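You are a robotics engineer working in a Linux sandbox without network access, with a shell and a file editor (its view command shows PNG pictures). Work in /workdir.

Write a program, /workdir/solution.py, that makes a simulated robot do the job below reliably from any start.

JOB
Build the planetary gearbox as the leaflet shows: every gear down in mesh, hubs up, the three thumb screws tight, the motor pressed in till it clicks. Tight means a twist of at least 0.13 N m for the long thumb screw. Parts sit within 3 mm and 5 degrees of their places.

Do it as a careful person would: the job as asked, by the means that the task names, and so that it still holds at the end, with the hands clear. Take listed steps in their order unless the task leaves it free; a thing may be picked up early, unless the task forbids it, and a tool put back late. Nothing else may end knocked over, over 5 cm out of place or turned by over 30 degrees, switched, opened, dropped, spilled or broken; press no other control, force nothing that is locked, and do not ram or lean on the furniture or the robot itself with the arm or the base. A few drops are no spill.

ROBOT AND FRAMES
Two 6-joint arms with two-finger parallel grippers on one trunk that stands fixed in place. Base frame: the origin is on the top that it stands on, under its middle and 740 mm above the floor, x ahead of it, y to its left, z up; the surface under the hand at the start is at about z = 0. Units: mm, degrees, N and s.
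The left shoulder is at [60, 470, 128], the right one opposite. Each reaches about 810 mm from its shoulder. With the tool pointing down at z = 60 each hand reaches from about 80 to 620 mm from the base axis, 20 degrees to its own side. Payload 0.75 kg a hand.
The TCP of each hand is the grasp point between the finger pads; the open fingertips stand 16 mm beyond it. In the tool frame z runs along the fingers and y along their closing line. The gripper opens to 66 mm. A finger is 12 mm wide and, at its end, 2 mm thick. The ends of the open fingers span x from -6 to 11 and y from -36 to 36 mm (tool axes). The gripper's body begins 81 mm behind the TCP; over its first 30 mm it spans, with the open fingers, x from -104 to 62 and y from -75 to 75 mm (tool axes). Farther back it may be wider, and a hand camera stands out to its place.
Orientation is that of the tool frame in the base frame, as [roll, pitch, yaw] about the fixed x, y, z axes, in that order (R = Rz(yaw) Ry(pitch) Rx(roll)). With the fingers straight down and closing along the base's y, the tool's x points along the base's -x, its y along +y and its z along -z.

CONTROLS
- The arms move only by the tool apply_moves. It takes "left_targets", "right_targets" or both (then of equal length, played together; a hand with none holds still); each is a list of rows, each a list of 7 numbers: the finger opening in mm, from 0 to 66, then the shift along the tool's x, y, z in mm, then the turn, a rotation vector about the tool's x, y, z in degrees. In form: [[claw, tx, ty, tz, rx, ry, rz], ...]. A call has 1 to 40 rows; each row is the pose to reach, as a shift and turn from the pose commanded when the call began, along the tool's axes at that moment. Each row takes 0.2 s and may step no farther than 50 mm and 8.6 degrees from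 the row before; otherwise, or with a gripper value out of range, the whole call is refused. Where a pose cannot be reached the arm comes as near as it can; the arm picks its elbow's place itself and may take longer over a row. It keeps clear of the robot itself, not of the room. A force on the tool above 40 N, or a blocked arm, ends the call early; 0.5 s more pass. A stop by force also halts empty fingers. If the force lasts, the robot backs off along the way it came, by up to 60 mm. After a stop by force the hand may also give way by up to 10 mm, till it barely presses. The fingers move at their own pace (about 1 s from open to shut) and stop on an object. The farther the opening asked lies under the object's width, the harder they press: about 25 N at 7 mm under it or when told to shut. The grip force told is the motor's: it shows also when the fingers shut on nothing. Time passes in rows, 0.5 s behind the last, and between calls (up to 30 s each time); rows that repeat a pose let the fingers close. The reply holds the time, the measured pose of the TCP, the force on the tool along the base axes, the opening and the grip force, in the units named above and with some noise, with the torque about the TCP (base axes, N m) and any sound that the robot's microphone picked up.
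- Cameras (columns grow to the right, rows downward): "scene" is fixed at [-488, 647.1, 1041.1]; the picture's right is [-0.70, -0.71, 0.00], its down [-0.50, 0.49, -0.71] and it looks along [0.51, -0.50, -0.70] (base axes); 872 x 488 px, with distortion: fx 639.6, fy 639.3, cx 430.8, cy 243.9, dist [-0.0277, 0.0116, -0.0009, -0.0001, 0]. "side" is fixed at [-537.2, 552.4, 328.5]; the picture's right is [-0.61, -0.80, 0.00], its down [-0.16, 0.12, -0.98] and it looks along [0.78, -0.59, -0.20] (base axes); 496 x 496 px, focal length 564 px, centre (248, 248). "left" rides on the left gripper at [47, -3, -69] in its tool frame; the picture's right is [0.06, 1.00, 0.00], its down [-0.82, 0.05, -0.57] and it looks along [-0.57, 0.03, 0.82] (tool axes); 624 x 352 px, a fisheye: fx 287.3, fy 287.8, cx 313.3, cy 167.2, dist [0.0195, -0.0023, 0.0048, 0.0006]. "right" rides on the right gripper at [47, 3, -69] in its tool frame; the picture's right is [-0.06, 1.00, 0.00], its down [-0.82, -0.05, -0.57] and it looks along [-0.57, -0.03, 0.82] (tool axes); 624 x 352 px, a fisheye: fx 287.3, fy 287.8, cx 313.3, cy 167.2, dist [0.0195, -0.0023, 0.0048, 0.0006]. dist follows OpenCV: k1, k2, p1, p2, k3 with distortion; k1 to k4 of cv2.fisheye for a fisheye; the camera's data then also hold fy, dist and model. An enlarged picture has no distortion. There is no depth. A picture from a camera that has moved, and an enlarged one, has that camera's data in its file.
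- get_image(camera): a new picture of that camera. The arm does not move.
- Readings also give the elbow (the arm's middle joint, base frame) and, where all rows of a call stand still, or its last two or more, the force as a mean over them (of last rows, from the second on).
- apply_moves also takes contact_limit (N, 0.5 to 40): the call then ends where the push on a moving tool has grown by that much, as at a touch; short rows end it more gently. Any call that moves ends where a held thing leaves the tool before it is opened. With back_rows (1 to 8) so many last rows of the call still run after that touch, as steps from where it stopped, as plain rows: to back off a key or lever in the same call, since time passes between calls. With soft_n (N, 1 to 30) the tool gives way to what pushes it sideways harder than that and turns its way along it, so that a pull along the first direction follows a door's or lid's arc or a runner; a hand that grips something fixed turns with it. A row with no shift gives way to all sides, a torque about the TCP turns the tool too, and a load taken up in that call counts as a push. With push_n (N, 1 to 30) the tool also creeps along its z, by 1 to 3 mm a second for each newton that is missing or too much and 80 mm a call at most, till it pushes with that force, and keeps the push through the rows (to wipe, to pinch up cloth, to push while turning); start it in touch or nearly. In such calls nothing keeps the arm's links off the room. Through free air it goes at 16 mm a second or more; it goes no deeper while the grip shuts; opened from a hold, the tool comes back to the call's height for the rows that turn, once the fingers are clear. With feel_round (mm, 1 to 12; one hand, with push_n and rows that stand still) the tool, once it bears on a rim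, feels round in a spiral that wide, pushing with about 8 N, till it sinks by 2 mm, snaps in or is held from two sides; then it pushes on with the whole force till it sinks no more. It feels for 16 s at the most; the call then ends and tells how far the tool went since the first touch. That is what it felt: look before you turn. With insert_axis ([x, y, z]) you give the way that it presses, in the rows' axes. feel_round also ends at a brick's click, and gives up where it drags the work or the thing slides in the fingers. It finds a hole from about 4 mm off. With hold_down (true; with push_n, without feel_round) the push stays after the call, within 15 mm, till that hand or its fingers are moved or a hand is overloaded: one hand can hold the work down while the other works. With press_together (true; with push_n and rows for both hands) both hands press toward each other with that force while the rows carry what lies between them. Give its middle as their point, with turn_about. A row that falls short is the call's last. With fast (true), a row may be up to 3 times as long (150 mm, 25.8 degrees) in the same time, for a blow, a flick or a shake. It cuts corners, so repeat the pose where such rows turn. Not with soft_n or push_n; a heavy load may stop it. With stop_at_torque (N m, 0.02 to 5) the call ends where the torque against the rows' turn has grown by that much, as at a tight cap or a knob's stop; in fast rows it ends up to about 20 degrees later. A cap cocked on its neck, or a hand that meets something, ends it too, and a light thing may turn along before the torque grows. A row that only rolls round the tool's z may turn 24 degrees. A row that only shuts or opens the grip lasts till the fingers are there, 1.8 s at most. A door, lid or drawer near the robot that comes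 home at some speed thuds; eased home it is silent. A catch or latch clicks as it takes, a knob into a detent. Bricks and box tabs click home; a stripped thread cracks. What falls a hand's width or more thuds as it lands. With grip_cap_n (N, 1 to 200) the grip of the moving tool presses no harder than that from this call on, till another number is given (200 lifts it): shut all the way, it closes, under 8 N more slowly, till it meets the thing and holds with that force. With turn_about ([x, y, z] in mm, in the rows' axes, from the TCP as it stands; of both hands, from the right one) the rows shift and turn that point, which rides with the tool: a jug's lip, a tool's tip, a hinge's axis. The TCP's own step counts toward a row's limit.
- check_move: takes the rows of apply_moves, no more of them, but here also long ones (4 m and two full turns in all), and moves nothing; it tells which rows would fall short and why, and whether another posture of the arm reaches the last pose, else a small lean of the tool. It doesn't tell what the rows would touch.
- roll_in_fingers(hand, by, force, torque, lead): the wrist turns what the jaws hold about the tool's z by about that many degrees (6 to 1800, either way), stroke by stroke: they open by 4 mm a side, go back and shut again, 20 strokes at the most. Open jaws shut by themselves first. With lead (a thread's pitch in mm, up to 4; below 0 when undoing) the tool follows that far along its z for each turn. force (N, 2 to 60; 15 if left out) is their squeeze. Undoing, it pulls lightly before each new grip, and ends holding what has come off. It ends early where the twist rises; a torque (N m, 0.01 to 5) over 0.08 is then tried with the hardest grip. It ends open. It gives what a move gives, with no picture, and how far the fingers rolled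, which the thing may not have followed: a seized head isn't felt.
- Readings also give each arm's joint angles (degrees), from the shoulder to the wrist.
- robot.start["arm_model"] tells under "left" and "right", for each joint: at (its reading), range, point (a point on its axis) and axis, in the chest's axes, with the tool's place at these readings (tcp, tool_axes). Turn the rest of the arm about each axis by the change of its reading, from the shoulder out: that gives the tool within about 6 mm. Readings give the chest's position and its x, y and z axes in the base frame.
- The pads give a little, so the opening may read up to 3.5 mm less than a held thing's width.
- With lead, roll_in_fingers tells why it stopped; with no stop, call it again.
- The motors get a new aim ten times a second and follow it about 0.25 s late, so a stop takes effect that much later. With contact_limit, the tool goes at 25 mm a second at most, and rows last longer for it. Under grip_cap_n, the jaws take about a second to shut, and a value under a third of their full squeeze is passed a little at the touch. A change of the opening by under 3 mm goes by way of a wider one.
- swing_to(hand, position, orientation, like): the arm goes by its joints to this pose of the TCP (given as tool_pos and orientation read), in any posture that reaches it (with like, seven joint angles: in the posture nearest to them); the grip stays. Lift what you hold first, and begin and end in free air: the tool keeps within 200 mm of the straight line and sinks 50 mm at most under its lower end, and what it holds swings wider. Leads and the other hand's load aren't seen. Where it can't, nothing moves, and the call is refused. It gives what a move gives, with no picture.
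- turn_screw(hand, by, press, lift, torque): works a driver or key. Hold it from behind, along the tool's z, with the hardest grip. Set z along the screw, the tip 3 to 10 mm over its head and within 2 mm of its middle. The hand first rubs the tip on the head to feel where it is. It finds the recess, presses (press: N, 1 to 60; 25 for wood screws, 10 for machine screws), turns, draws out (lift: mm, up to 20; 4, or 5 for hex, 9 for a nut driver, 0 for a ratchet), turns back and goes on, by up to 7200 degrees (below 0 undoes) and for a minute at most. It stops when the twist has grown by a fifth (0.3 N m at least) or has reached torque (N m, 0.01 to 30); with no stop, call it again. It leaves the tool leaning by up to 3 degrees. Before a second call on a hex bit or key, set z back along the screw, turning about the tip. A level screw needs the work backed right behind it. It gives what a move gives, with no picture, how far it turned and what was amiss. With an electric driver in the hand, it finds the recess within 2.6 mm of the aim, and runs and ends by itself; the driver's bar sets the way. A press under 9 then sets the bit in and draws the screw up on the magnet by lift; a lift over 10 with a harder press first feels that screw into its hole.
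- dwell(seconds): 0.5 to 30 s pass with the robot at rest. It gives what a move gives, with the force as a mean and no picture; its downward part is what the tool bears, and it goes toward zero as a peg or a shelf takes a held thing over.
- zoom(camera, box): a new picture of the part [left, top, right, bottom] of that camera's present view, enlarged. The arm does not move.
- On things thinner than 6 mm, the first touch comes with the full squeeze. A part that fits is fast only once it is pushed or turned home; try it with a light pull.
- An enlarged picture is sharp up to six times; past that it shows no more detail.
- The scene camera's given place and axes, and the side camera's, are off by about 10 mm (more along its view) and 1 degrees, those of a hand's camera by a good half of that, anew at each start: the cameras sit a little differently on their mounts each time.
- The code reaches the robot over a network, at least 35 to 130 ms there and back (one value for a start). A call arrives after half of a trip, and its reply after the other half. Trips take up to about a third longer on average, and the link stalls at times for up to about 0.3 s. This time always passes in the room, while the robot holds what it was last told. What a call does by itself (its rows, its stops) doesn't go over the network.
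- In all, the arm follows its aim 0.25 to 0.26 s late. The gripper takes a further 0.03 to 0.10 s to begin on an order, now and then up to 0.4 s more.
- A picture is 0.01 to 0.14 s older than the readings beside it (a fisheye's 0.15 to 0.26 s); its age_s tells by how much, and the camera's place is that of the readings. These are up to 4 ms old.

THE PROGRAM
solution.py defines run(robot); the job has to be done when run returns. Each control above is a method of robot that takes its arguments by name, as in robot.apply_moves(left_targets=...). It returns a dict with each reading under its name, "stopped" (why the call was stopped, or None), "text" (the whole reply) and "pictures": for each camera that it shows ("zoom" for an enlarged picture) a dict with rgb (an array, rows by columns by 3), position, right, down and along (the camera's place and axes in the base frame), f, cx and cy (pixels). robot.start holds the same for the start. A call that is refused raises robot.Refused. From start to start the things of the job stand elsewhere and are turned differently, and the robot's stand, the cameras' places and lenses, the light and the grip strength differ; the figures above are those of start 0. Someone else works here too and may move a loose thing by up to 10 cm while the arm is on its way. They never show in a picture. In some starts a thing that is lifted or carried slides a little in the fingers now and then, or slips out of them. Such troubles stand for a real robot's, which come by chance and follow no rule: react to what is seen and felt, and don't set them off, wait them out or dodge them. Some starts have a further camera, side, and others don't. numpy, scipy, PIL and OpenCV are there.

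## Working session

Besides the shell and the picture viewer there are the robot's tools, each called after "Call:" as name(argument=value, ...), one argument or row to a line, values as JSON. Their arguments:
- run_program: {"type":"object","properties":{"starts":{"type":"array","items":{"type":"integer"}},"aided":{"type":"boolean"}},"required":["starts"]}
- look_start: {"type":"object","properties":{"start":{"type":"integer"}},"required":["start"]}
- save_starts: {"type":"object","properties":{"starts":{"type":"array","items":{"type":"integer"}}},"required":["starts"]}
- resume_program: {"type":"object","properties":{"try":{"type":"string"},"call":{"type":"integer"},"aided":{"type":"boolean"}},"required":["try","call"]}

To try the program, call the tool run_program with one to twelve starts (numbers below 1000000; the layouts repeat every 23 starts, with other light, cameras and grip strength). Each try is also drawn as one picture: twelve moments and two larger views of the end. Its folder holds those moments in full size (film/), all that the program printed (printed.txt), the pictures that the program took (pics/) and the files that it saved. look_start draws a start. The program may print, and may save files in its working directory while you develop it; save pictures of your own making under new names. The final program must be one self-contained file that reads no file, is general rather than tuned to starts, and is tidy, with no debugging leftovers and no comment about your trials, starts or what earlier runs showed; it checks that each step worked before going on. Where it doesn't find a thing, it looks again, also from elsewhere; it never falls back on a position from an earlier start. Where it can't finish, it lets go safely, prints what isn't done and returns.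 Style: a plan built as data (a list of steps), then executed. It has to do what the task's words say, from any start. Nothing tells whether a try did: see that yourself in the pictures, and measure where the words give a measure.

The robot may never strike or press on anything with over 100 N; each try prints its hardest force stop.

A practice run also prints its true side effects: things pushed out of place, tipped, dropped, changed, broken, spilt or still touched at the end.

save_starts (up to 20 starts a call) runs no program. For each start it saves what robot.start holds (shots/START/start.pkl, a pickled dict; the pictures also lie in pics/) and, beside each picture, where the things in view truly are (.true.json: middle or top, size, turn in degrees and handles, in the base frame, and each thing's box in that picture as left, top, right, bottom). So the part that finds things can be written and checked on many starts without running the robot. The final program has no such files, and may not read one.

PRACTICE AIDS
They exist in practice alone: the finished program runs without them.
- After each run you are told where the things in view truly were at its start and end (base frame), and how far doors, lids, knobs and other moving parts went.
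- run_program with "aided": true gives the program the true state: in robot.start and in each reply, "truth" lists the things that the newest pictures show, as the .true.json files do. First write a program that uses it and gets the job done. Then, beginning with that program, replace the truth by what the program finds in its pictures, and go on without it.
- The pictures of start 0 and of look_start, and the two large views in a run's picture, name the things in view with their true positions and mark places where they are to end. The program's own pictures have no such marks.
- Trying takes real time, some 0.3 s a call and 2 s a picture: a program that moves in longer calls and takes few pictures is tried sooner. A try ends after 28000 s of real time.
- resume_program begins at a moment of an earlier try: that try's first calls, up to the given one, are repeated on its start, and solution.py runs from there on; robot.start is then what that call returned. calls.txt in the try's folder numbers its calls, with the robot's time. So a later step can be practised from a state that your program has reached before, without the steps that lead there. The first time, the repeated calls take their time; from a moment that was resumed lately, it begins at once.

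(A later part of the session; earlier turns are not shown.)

View /workdir/view/m1.png

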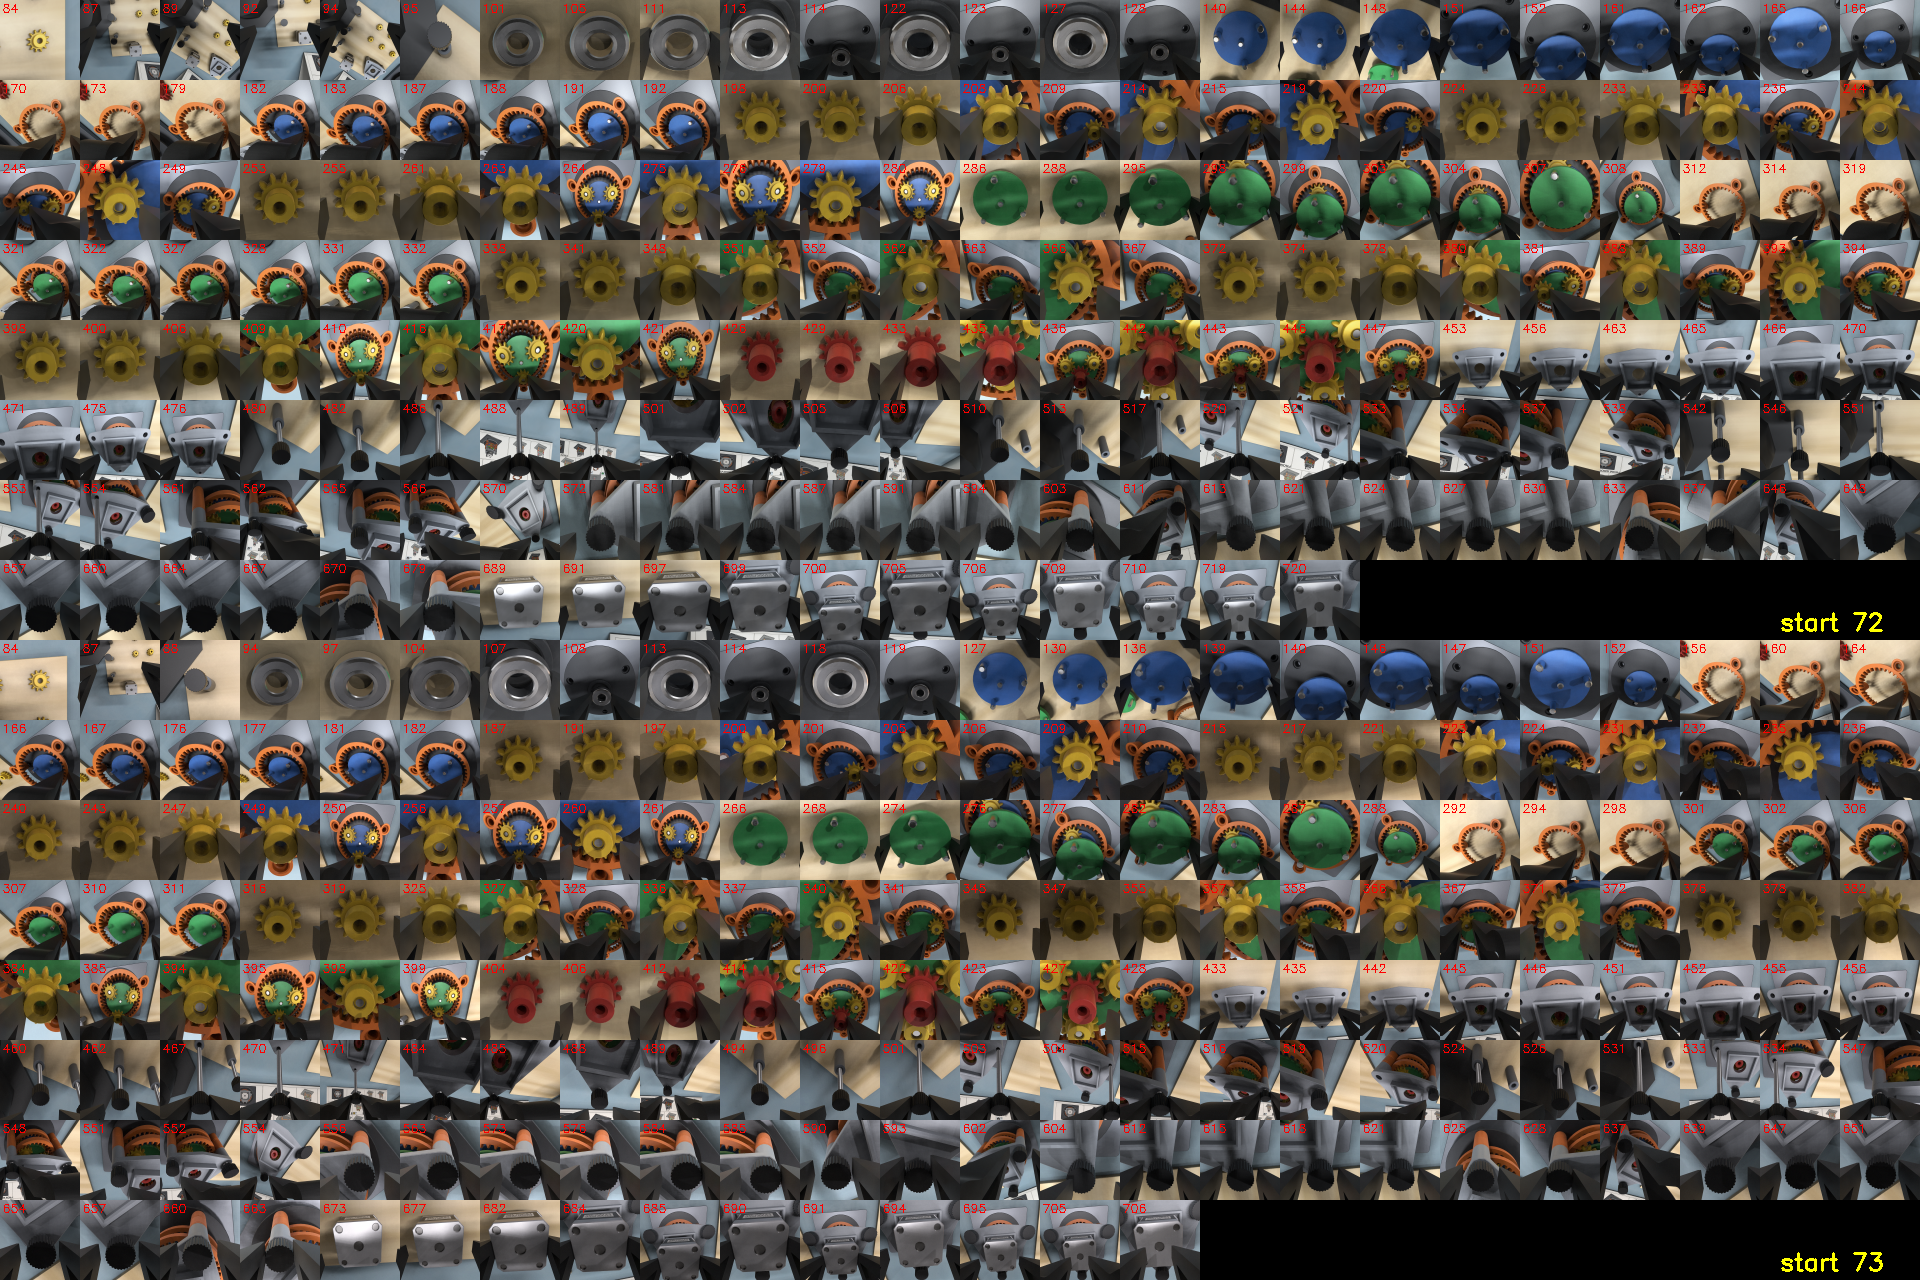

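View /workdir/view/m2.png

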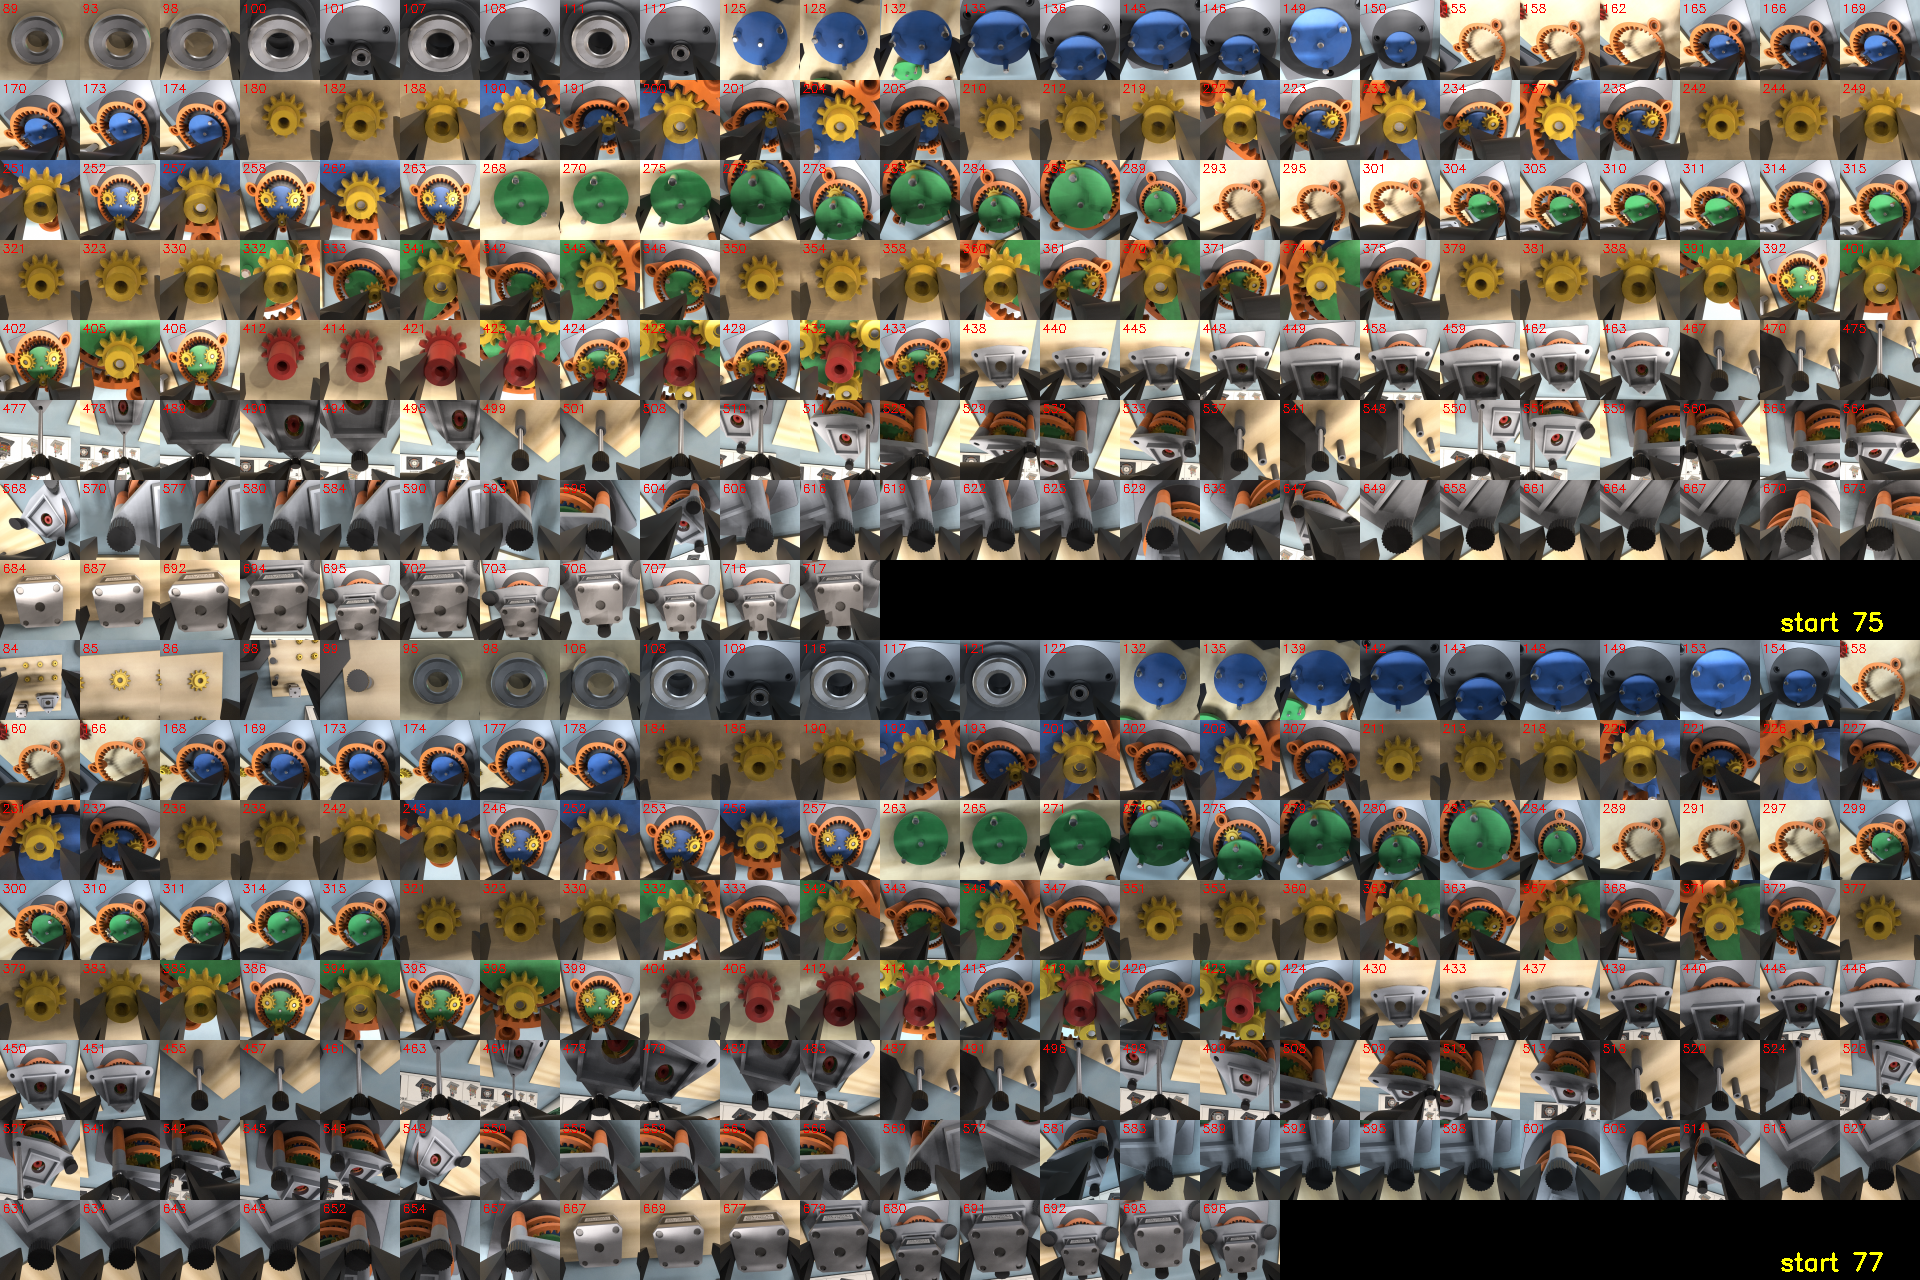

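View /workdir/view/m3.png

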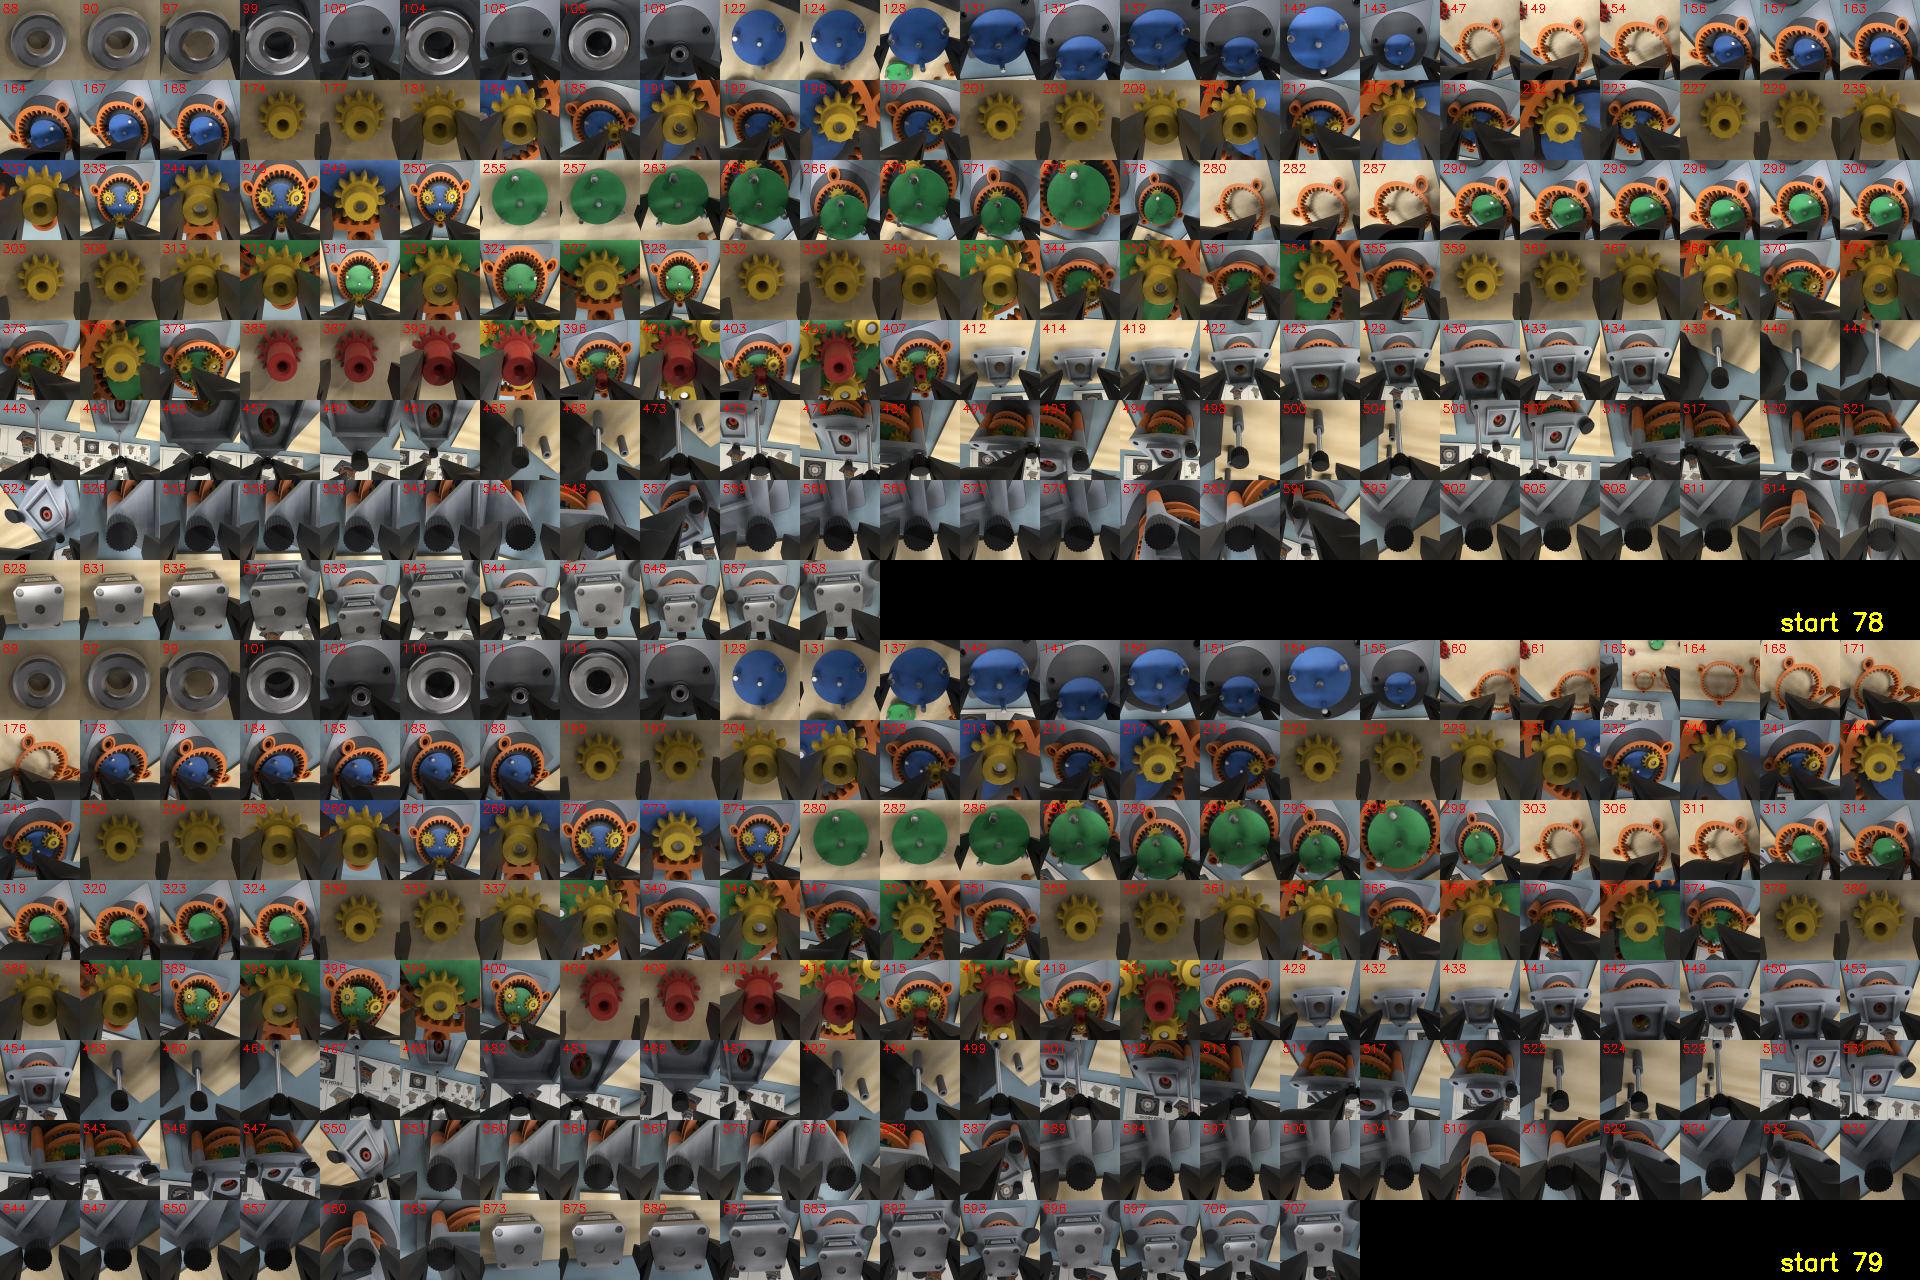

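View /workdir/view/m4.png

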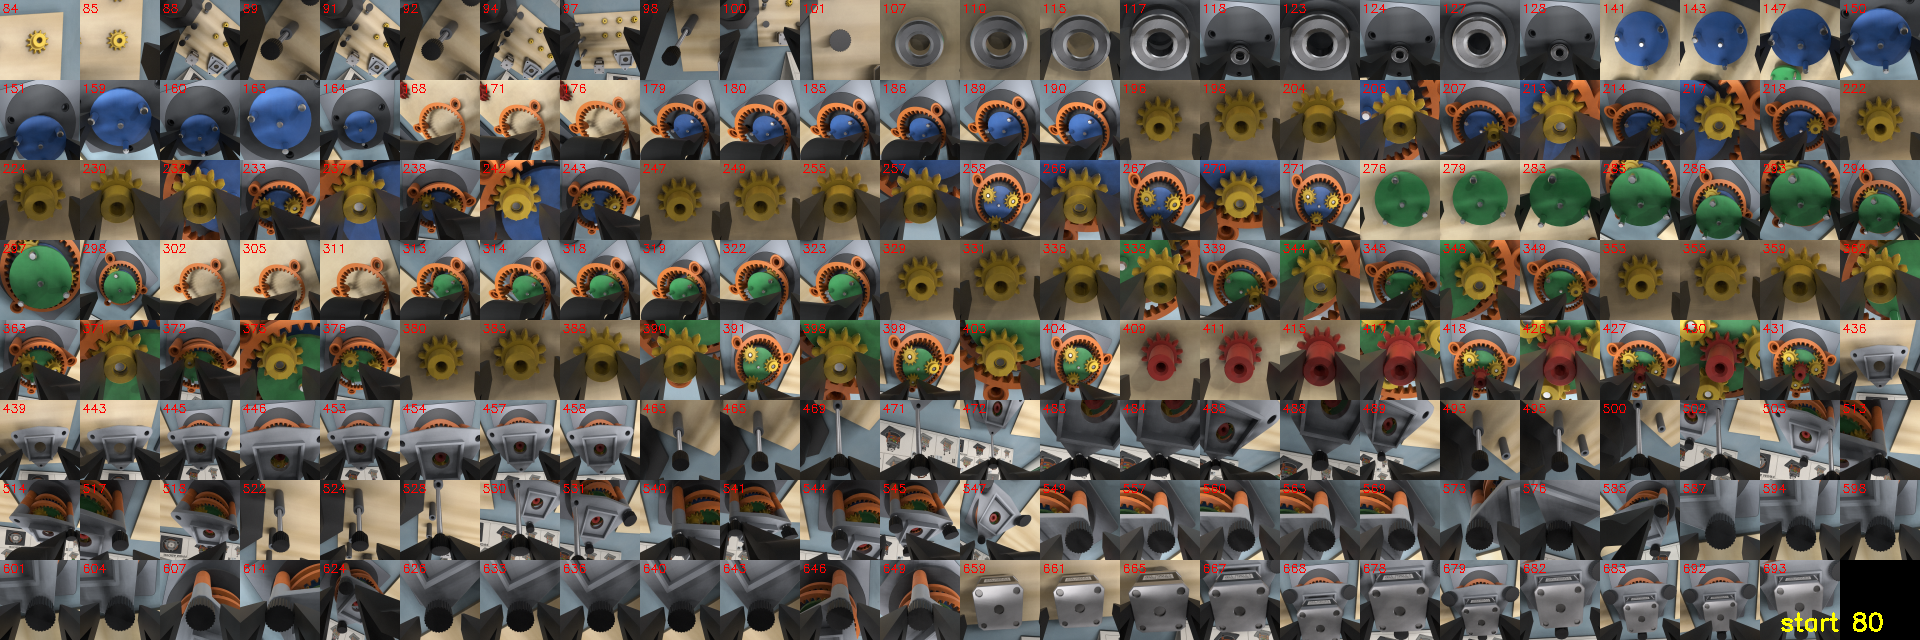

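```bash
cd /workdir && grep -n -i "click" solution.py; tail -22 runs/035_start77/calls.txt; echo; tail -26 runs/035_start78/calls.txt; ls runs/035_start77/film
```

```text
1058:        self.opening, self.held, self.hold, self.facing, self.pinned, self.clicked = 66.0, None, None, 0.0, False, False
1070:        self.clicked |= any(sound in str(reply.get("heard")) for sound in ("snap", "click"))
1668:HOME = 1.3          # the most that the motor seems to stand over its seat once it has clicked
1768:        arm.held, arm.clicked = part, False
1908:        """Unless the motor has clicked home already, presses on it with the fingertips till it does."""
1915:            return arm.clicked and self.gap(motor, seat) < HOME
1929:            raise Trouble("the motor does not click home")
619 1125.8 s apply_moves
620 1128.2 s apply_moves
621 1128.2 s zoom
622 1134.6 s apply_moves
623 1134.6 s zoom
624 1134.8 s zoom
625 1137.4 s apply_moves
626 1139.4 s apply_moves
627 1141.3 s apply_moves
628 1143.3 s apply_moves
629 1145.3 s apply_moves
630 1147.2 s apply_moves
631 1149.0 s apply_moves
632 1151.0 s apply_moves
633 1152.8 s apply_moves
634 1152.8 s zoom
635 1153.0 s zoom
636 1155.5 s apply_moves
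637 1157.9 s apply_moves
638 1157.9 s zoom
639 1158.6 s zoom
640 1163.8 s apply_moves

582 1053.8 s apply_moves
583 1056.2 s apply_moves
584 1056.3 s zoom
585 1062.7 s apply_moves
586 1062.7 s zoom
587 1063.0 s zoom
588 1065.5 s apply_moves
589 1067.5 s apply_moves
590 1069.4 s apply_moves
591 1071.4 s apply_moves
592 1071.5 s zoom
593 1071.7 s zoom
594 1073.1 s apply_moves
595 1075.5 s apply_moves
596 1075.6 s zoom
597 1076.3 s zoom
598 1078.3 s apply_moves
599 1080.3 s apply_moves
600 1084.1 s apply_moves
601 1084.9 s apply_moves
602 1085.6 s apply_moves
603 1086.4 s swing_to
604 1088.2 s apply_moves
605 1088.3 s zoom
606 1088.6 s zoom
607 1094.0 s apply_moves
00_0s.png
01_43s.png
02_92s.png
03_128s.png
04_184s.png
05_262s.png
06_413s.png
07_573s.png
08_744s.png
09_877s.png
10_1031s.png
11_1164s.png
```

```bash
cd /workdir && sed -n 1900,1935p solution.py; python3 - <<'E'
import cv2,glob,numpy as np
ims=[]
for s in (77,78):
    f=sorted(glob.glob(f'/workdir/runs/035_start{s}/film/*.png'))[-1]
    im=cv2.imread(f); print(f,im.shape); ims.append(im)
cv2.imwrite('/workdir/view/m1.png',np.vstack(ims))
E
```

```text
        finally:
            arm.grip(wide)
            arm.rise_to(arm.place()[2, 3] + 25)
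            arm.roll_to(0, wide)

    # the motor

    def press_home(self, seat):
        """Unless the motor has clicked home already, presses on it with the fingertips till it does."""
        motor, arm = self.part_in(seat), self.active

        def above(height):
            return tips_at(*carry(motor.place(), (0, 0, MOTOR.height + height)), arm.facing)

        def home():
            return arm.clicked and self.gap(motor, seat) < HOME

        for force in (15, 25, 30):
            if home():
                return
            arm.opening = 20.0
            self.travel(arm, above(20), rest=4)
            arm.settle(above(2), 1.0)
            arm.press(force)
            self.travel(arm, above(20), rest=4)
            self.look_at_work(arm)
            motor.loosen(spread((0.5, 0.5, 3), 1.5, 1))
            self.look(arm, motor)
        if not home():
            raise Trouble("the motor does not click home")

    # troubles

    def set_downs(self, arm):
        """The tool's poses at which the held part touches down, the best first: into its holder, or as near to upright
        as it stays. With each come the poses that the hand needs there, now and to take the part again."""
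/workdir/runs/035_start77/film/11_1164s.png (400, 640, 3)
/workdir/runs/035_start78/film/11_1094s.png (400, 640, 3)
```

View /workdir/runs/035_start77/film.png

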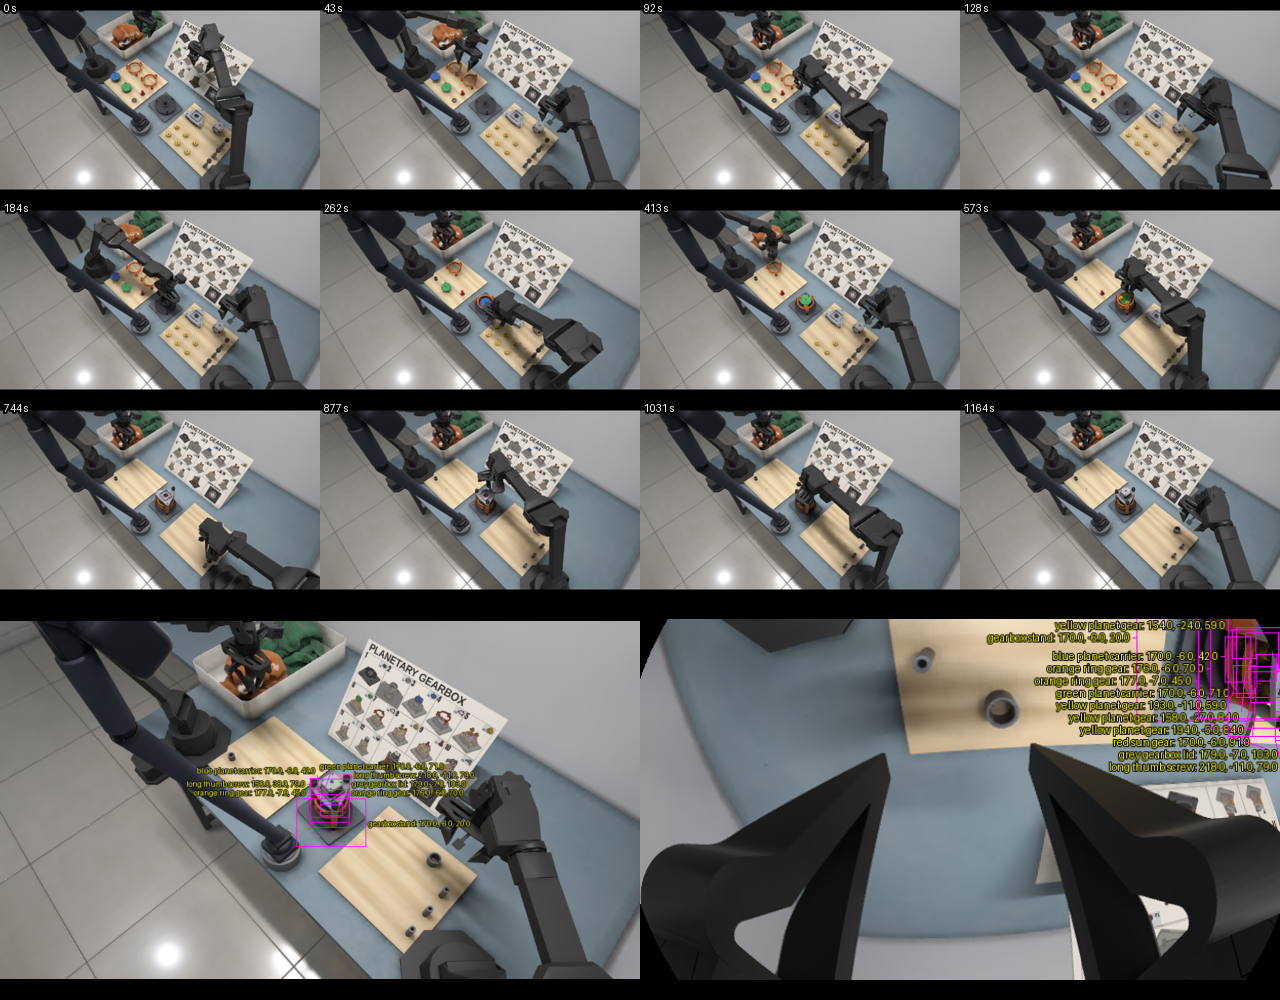

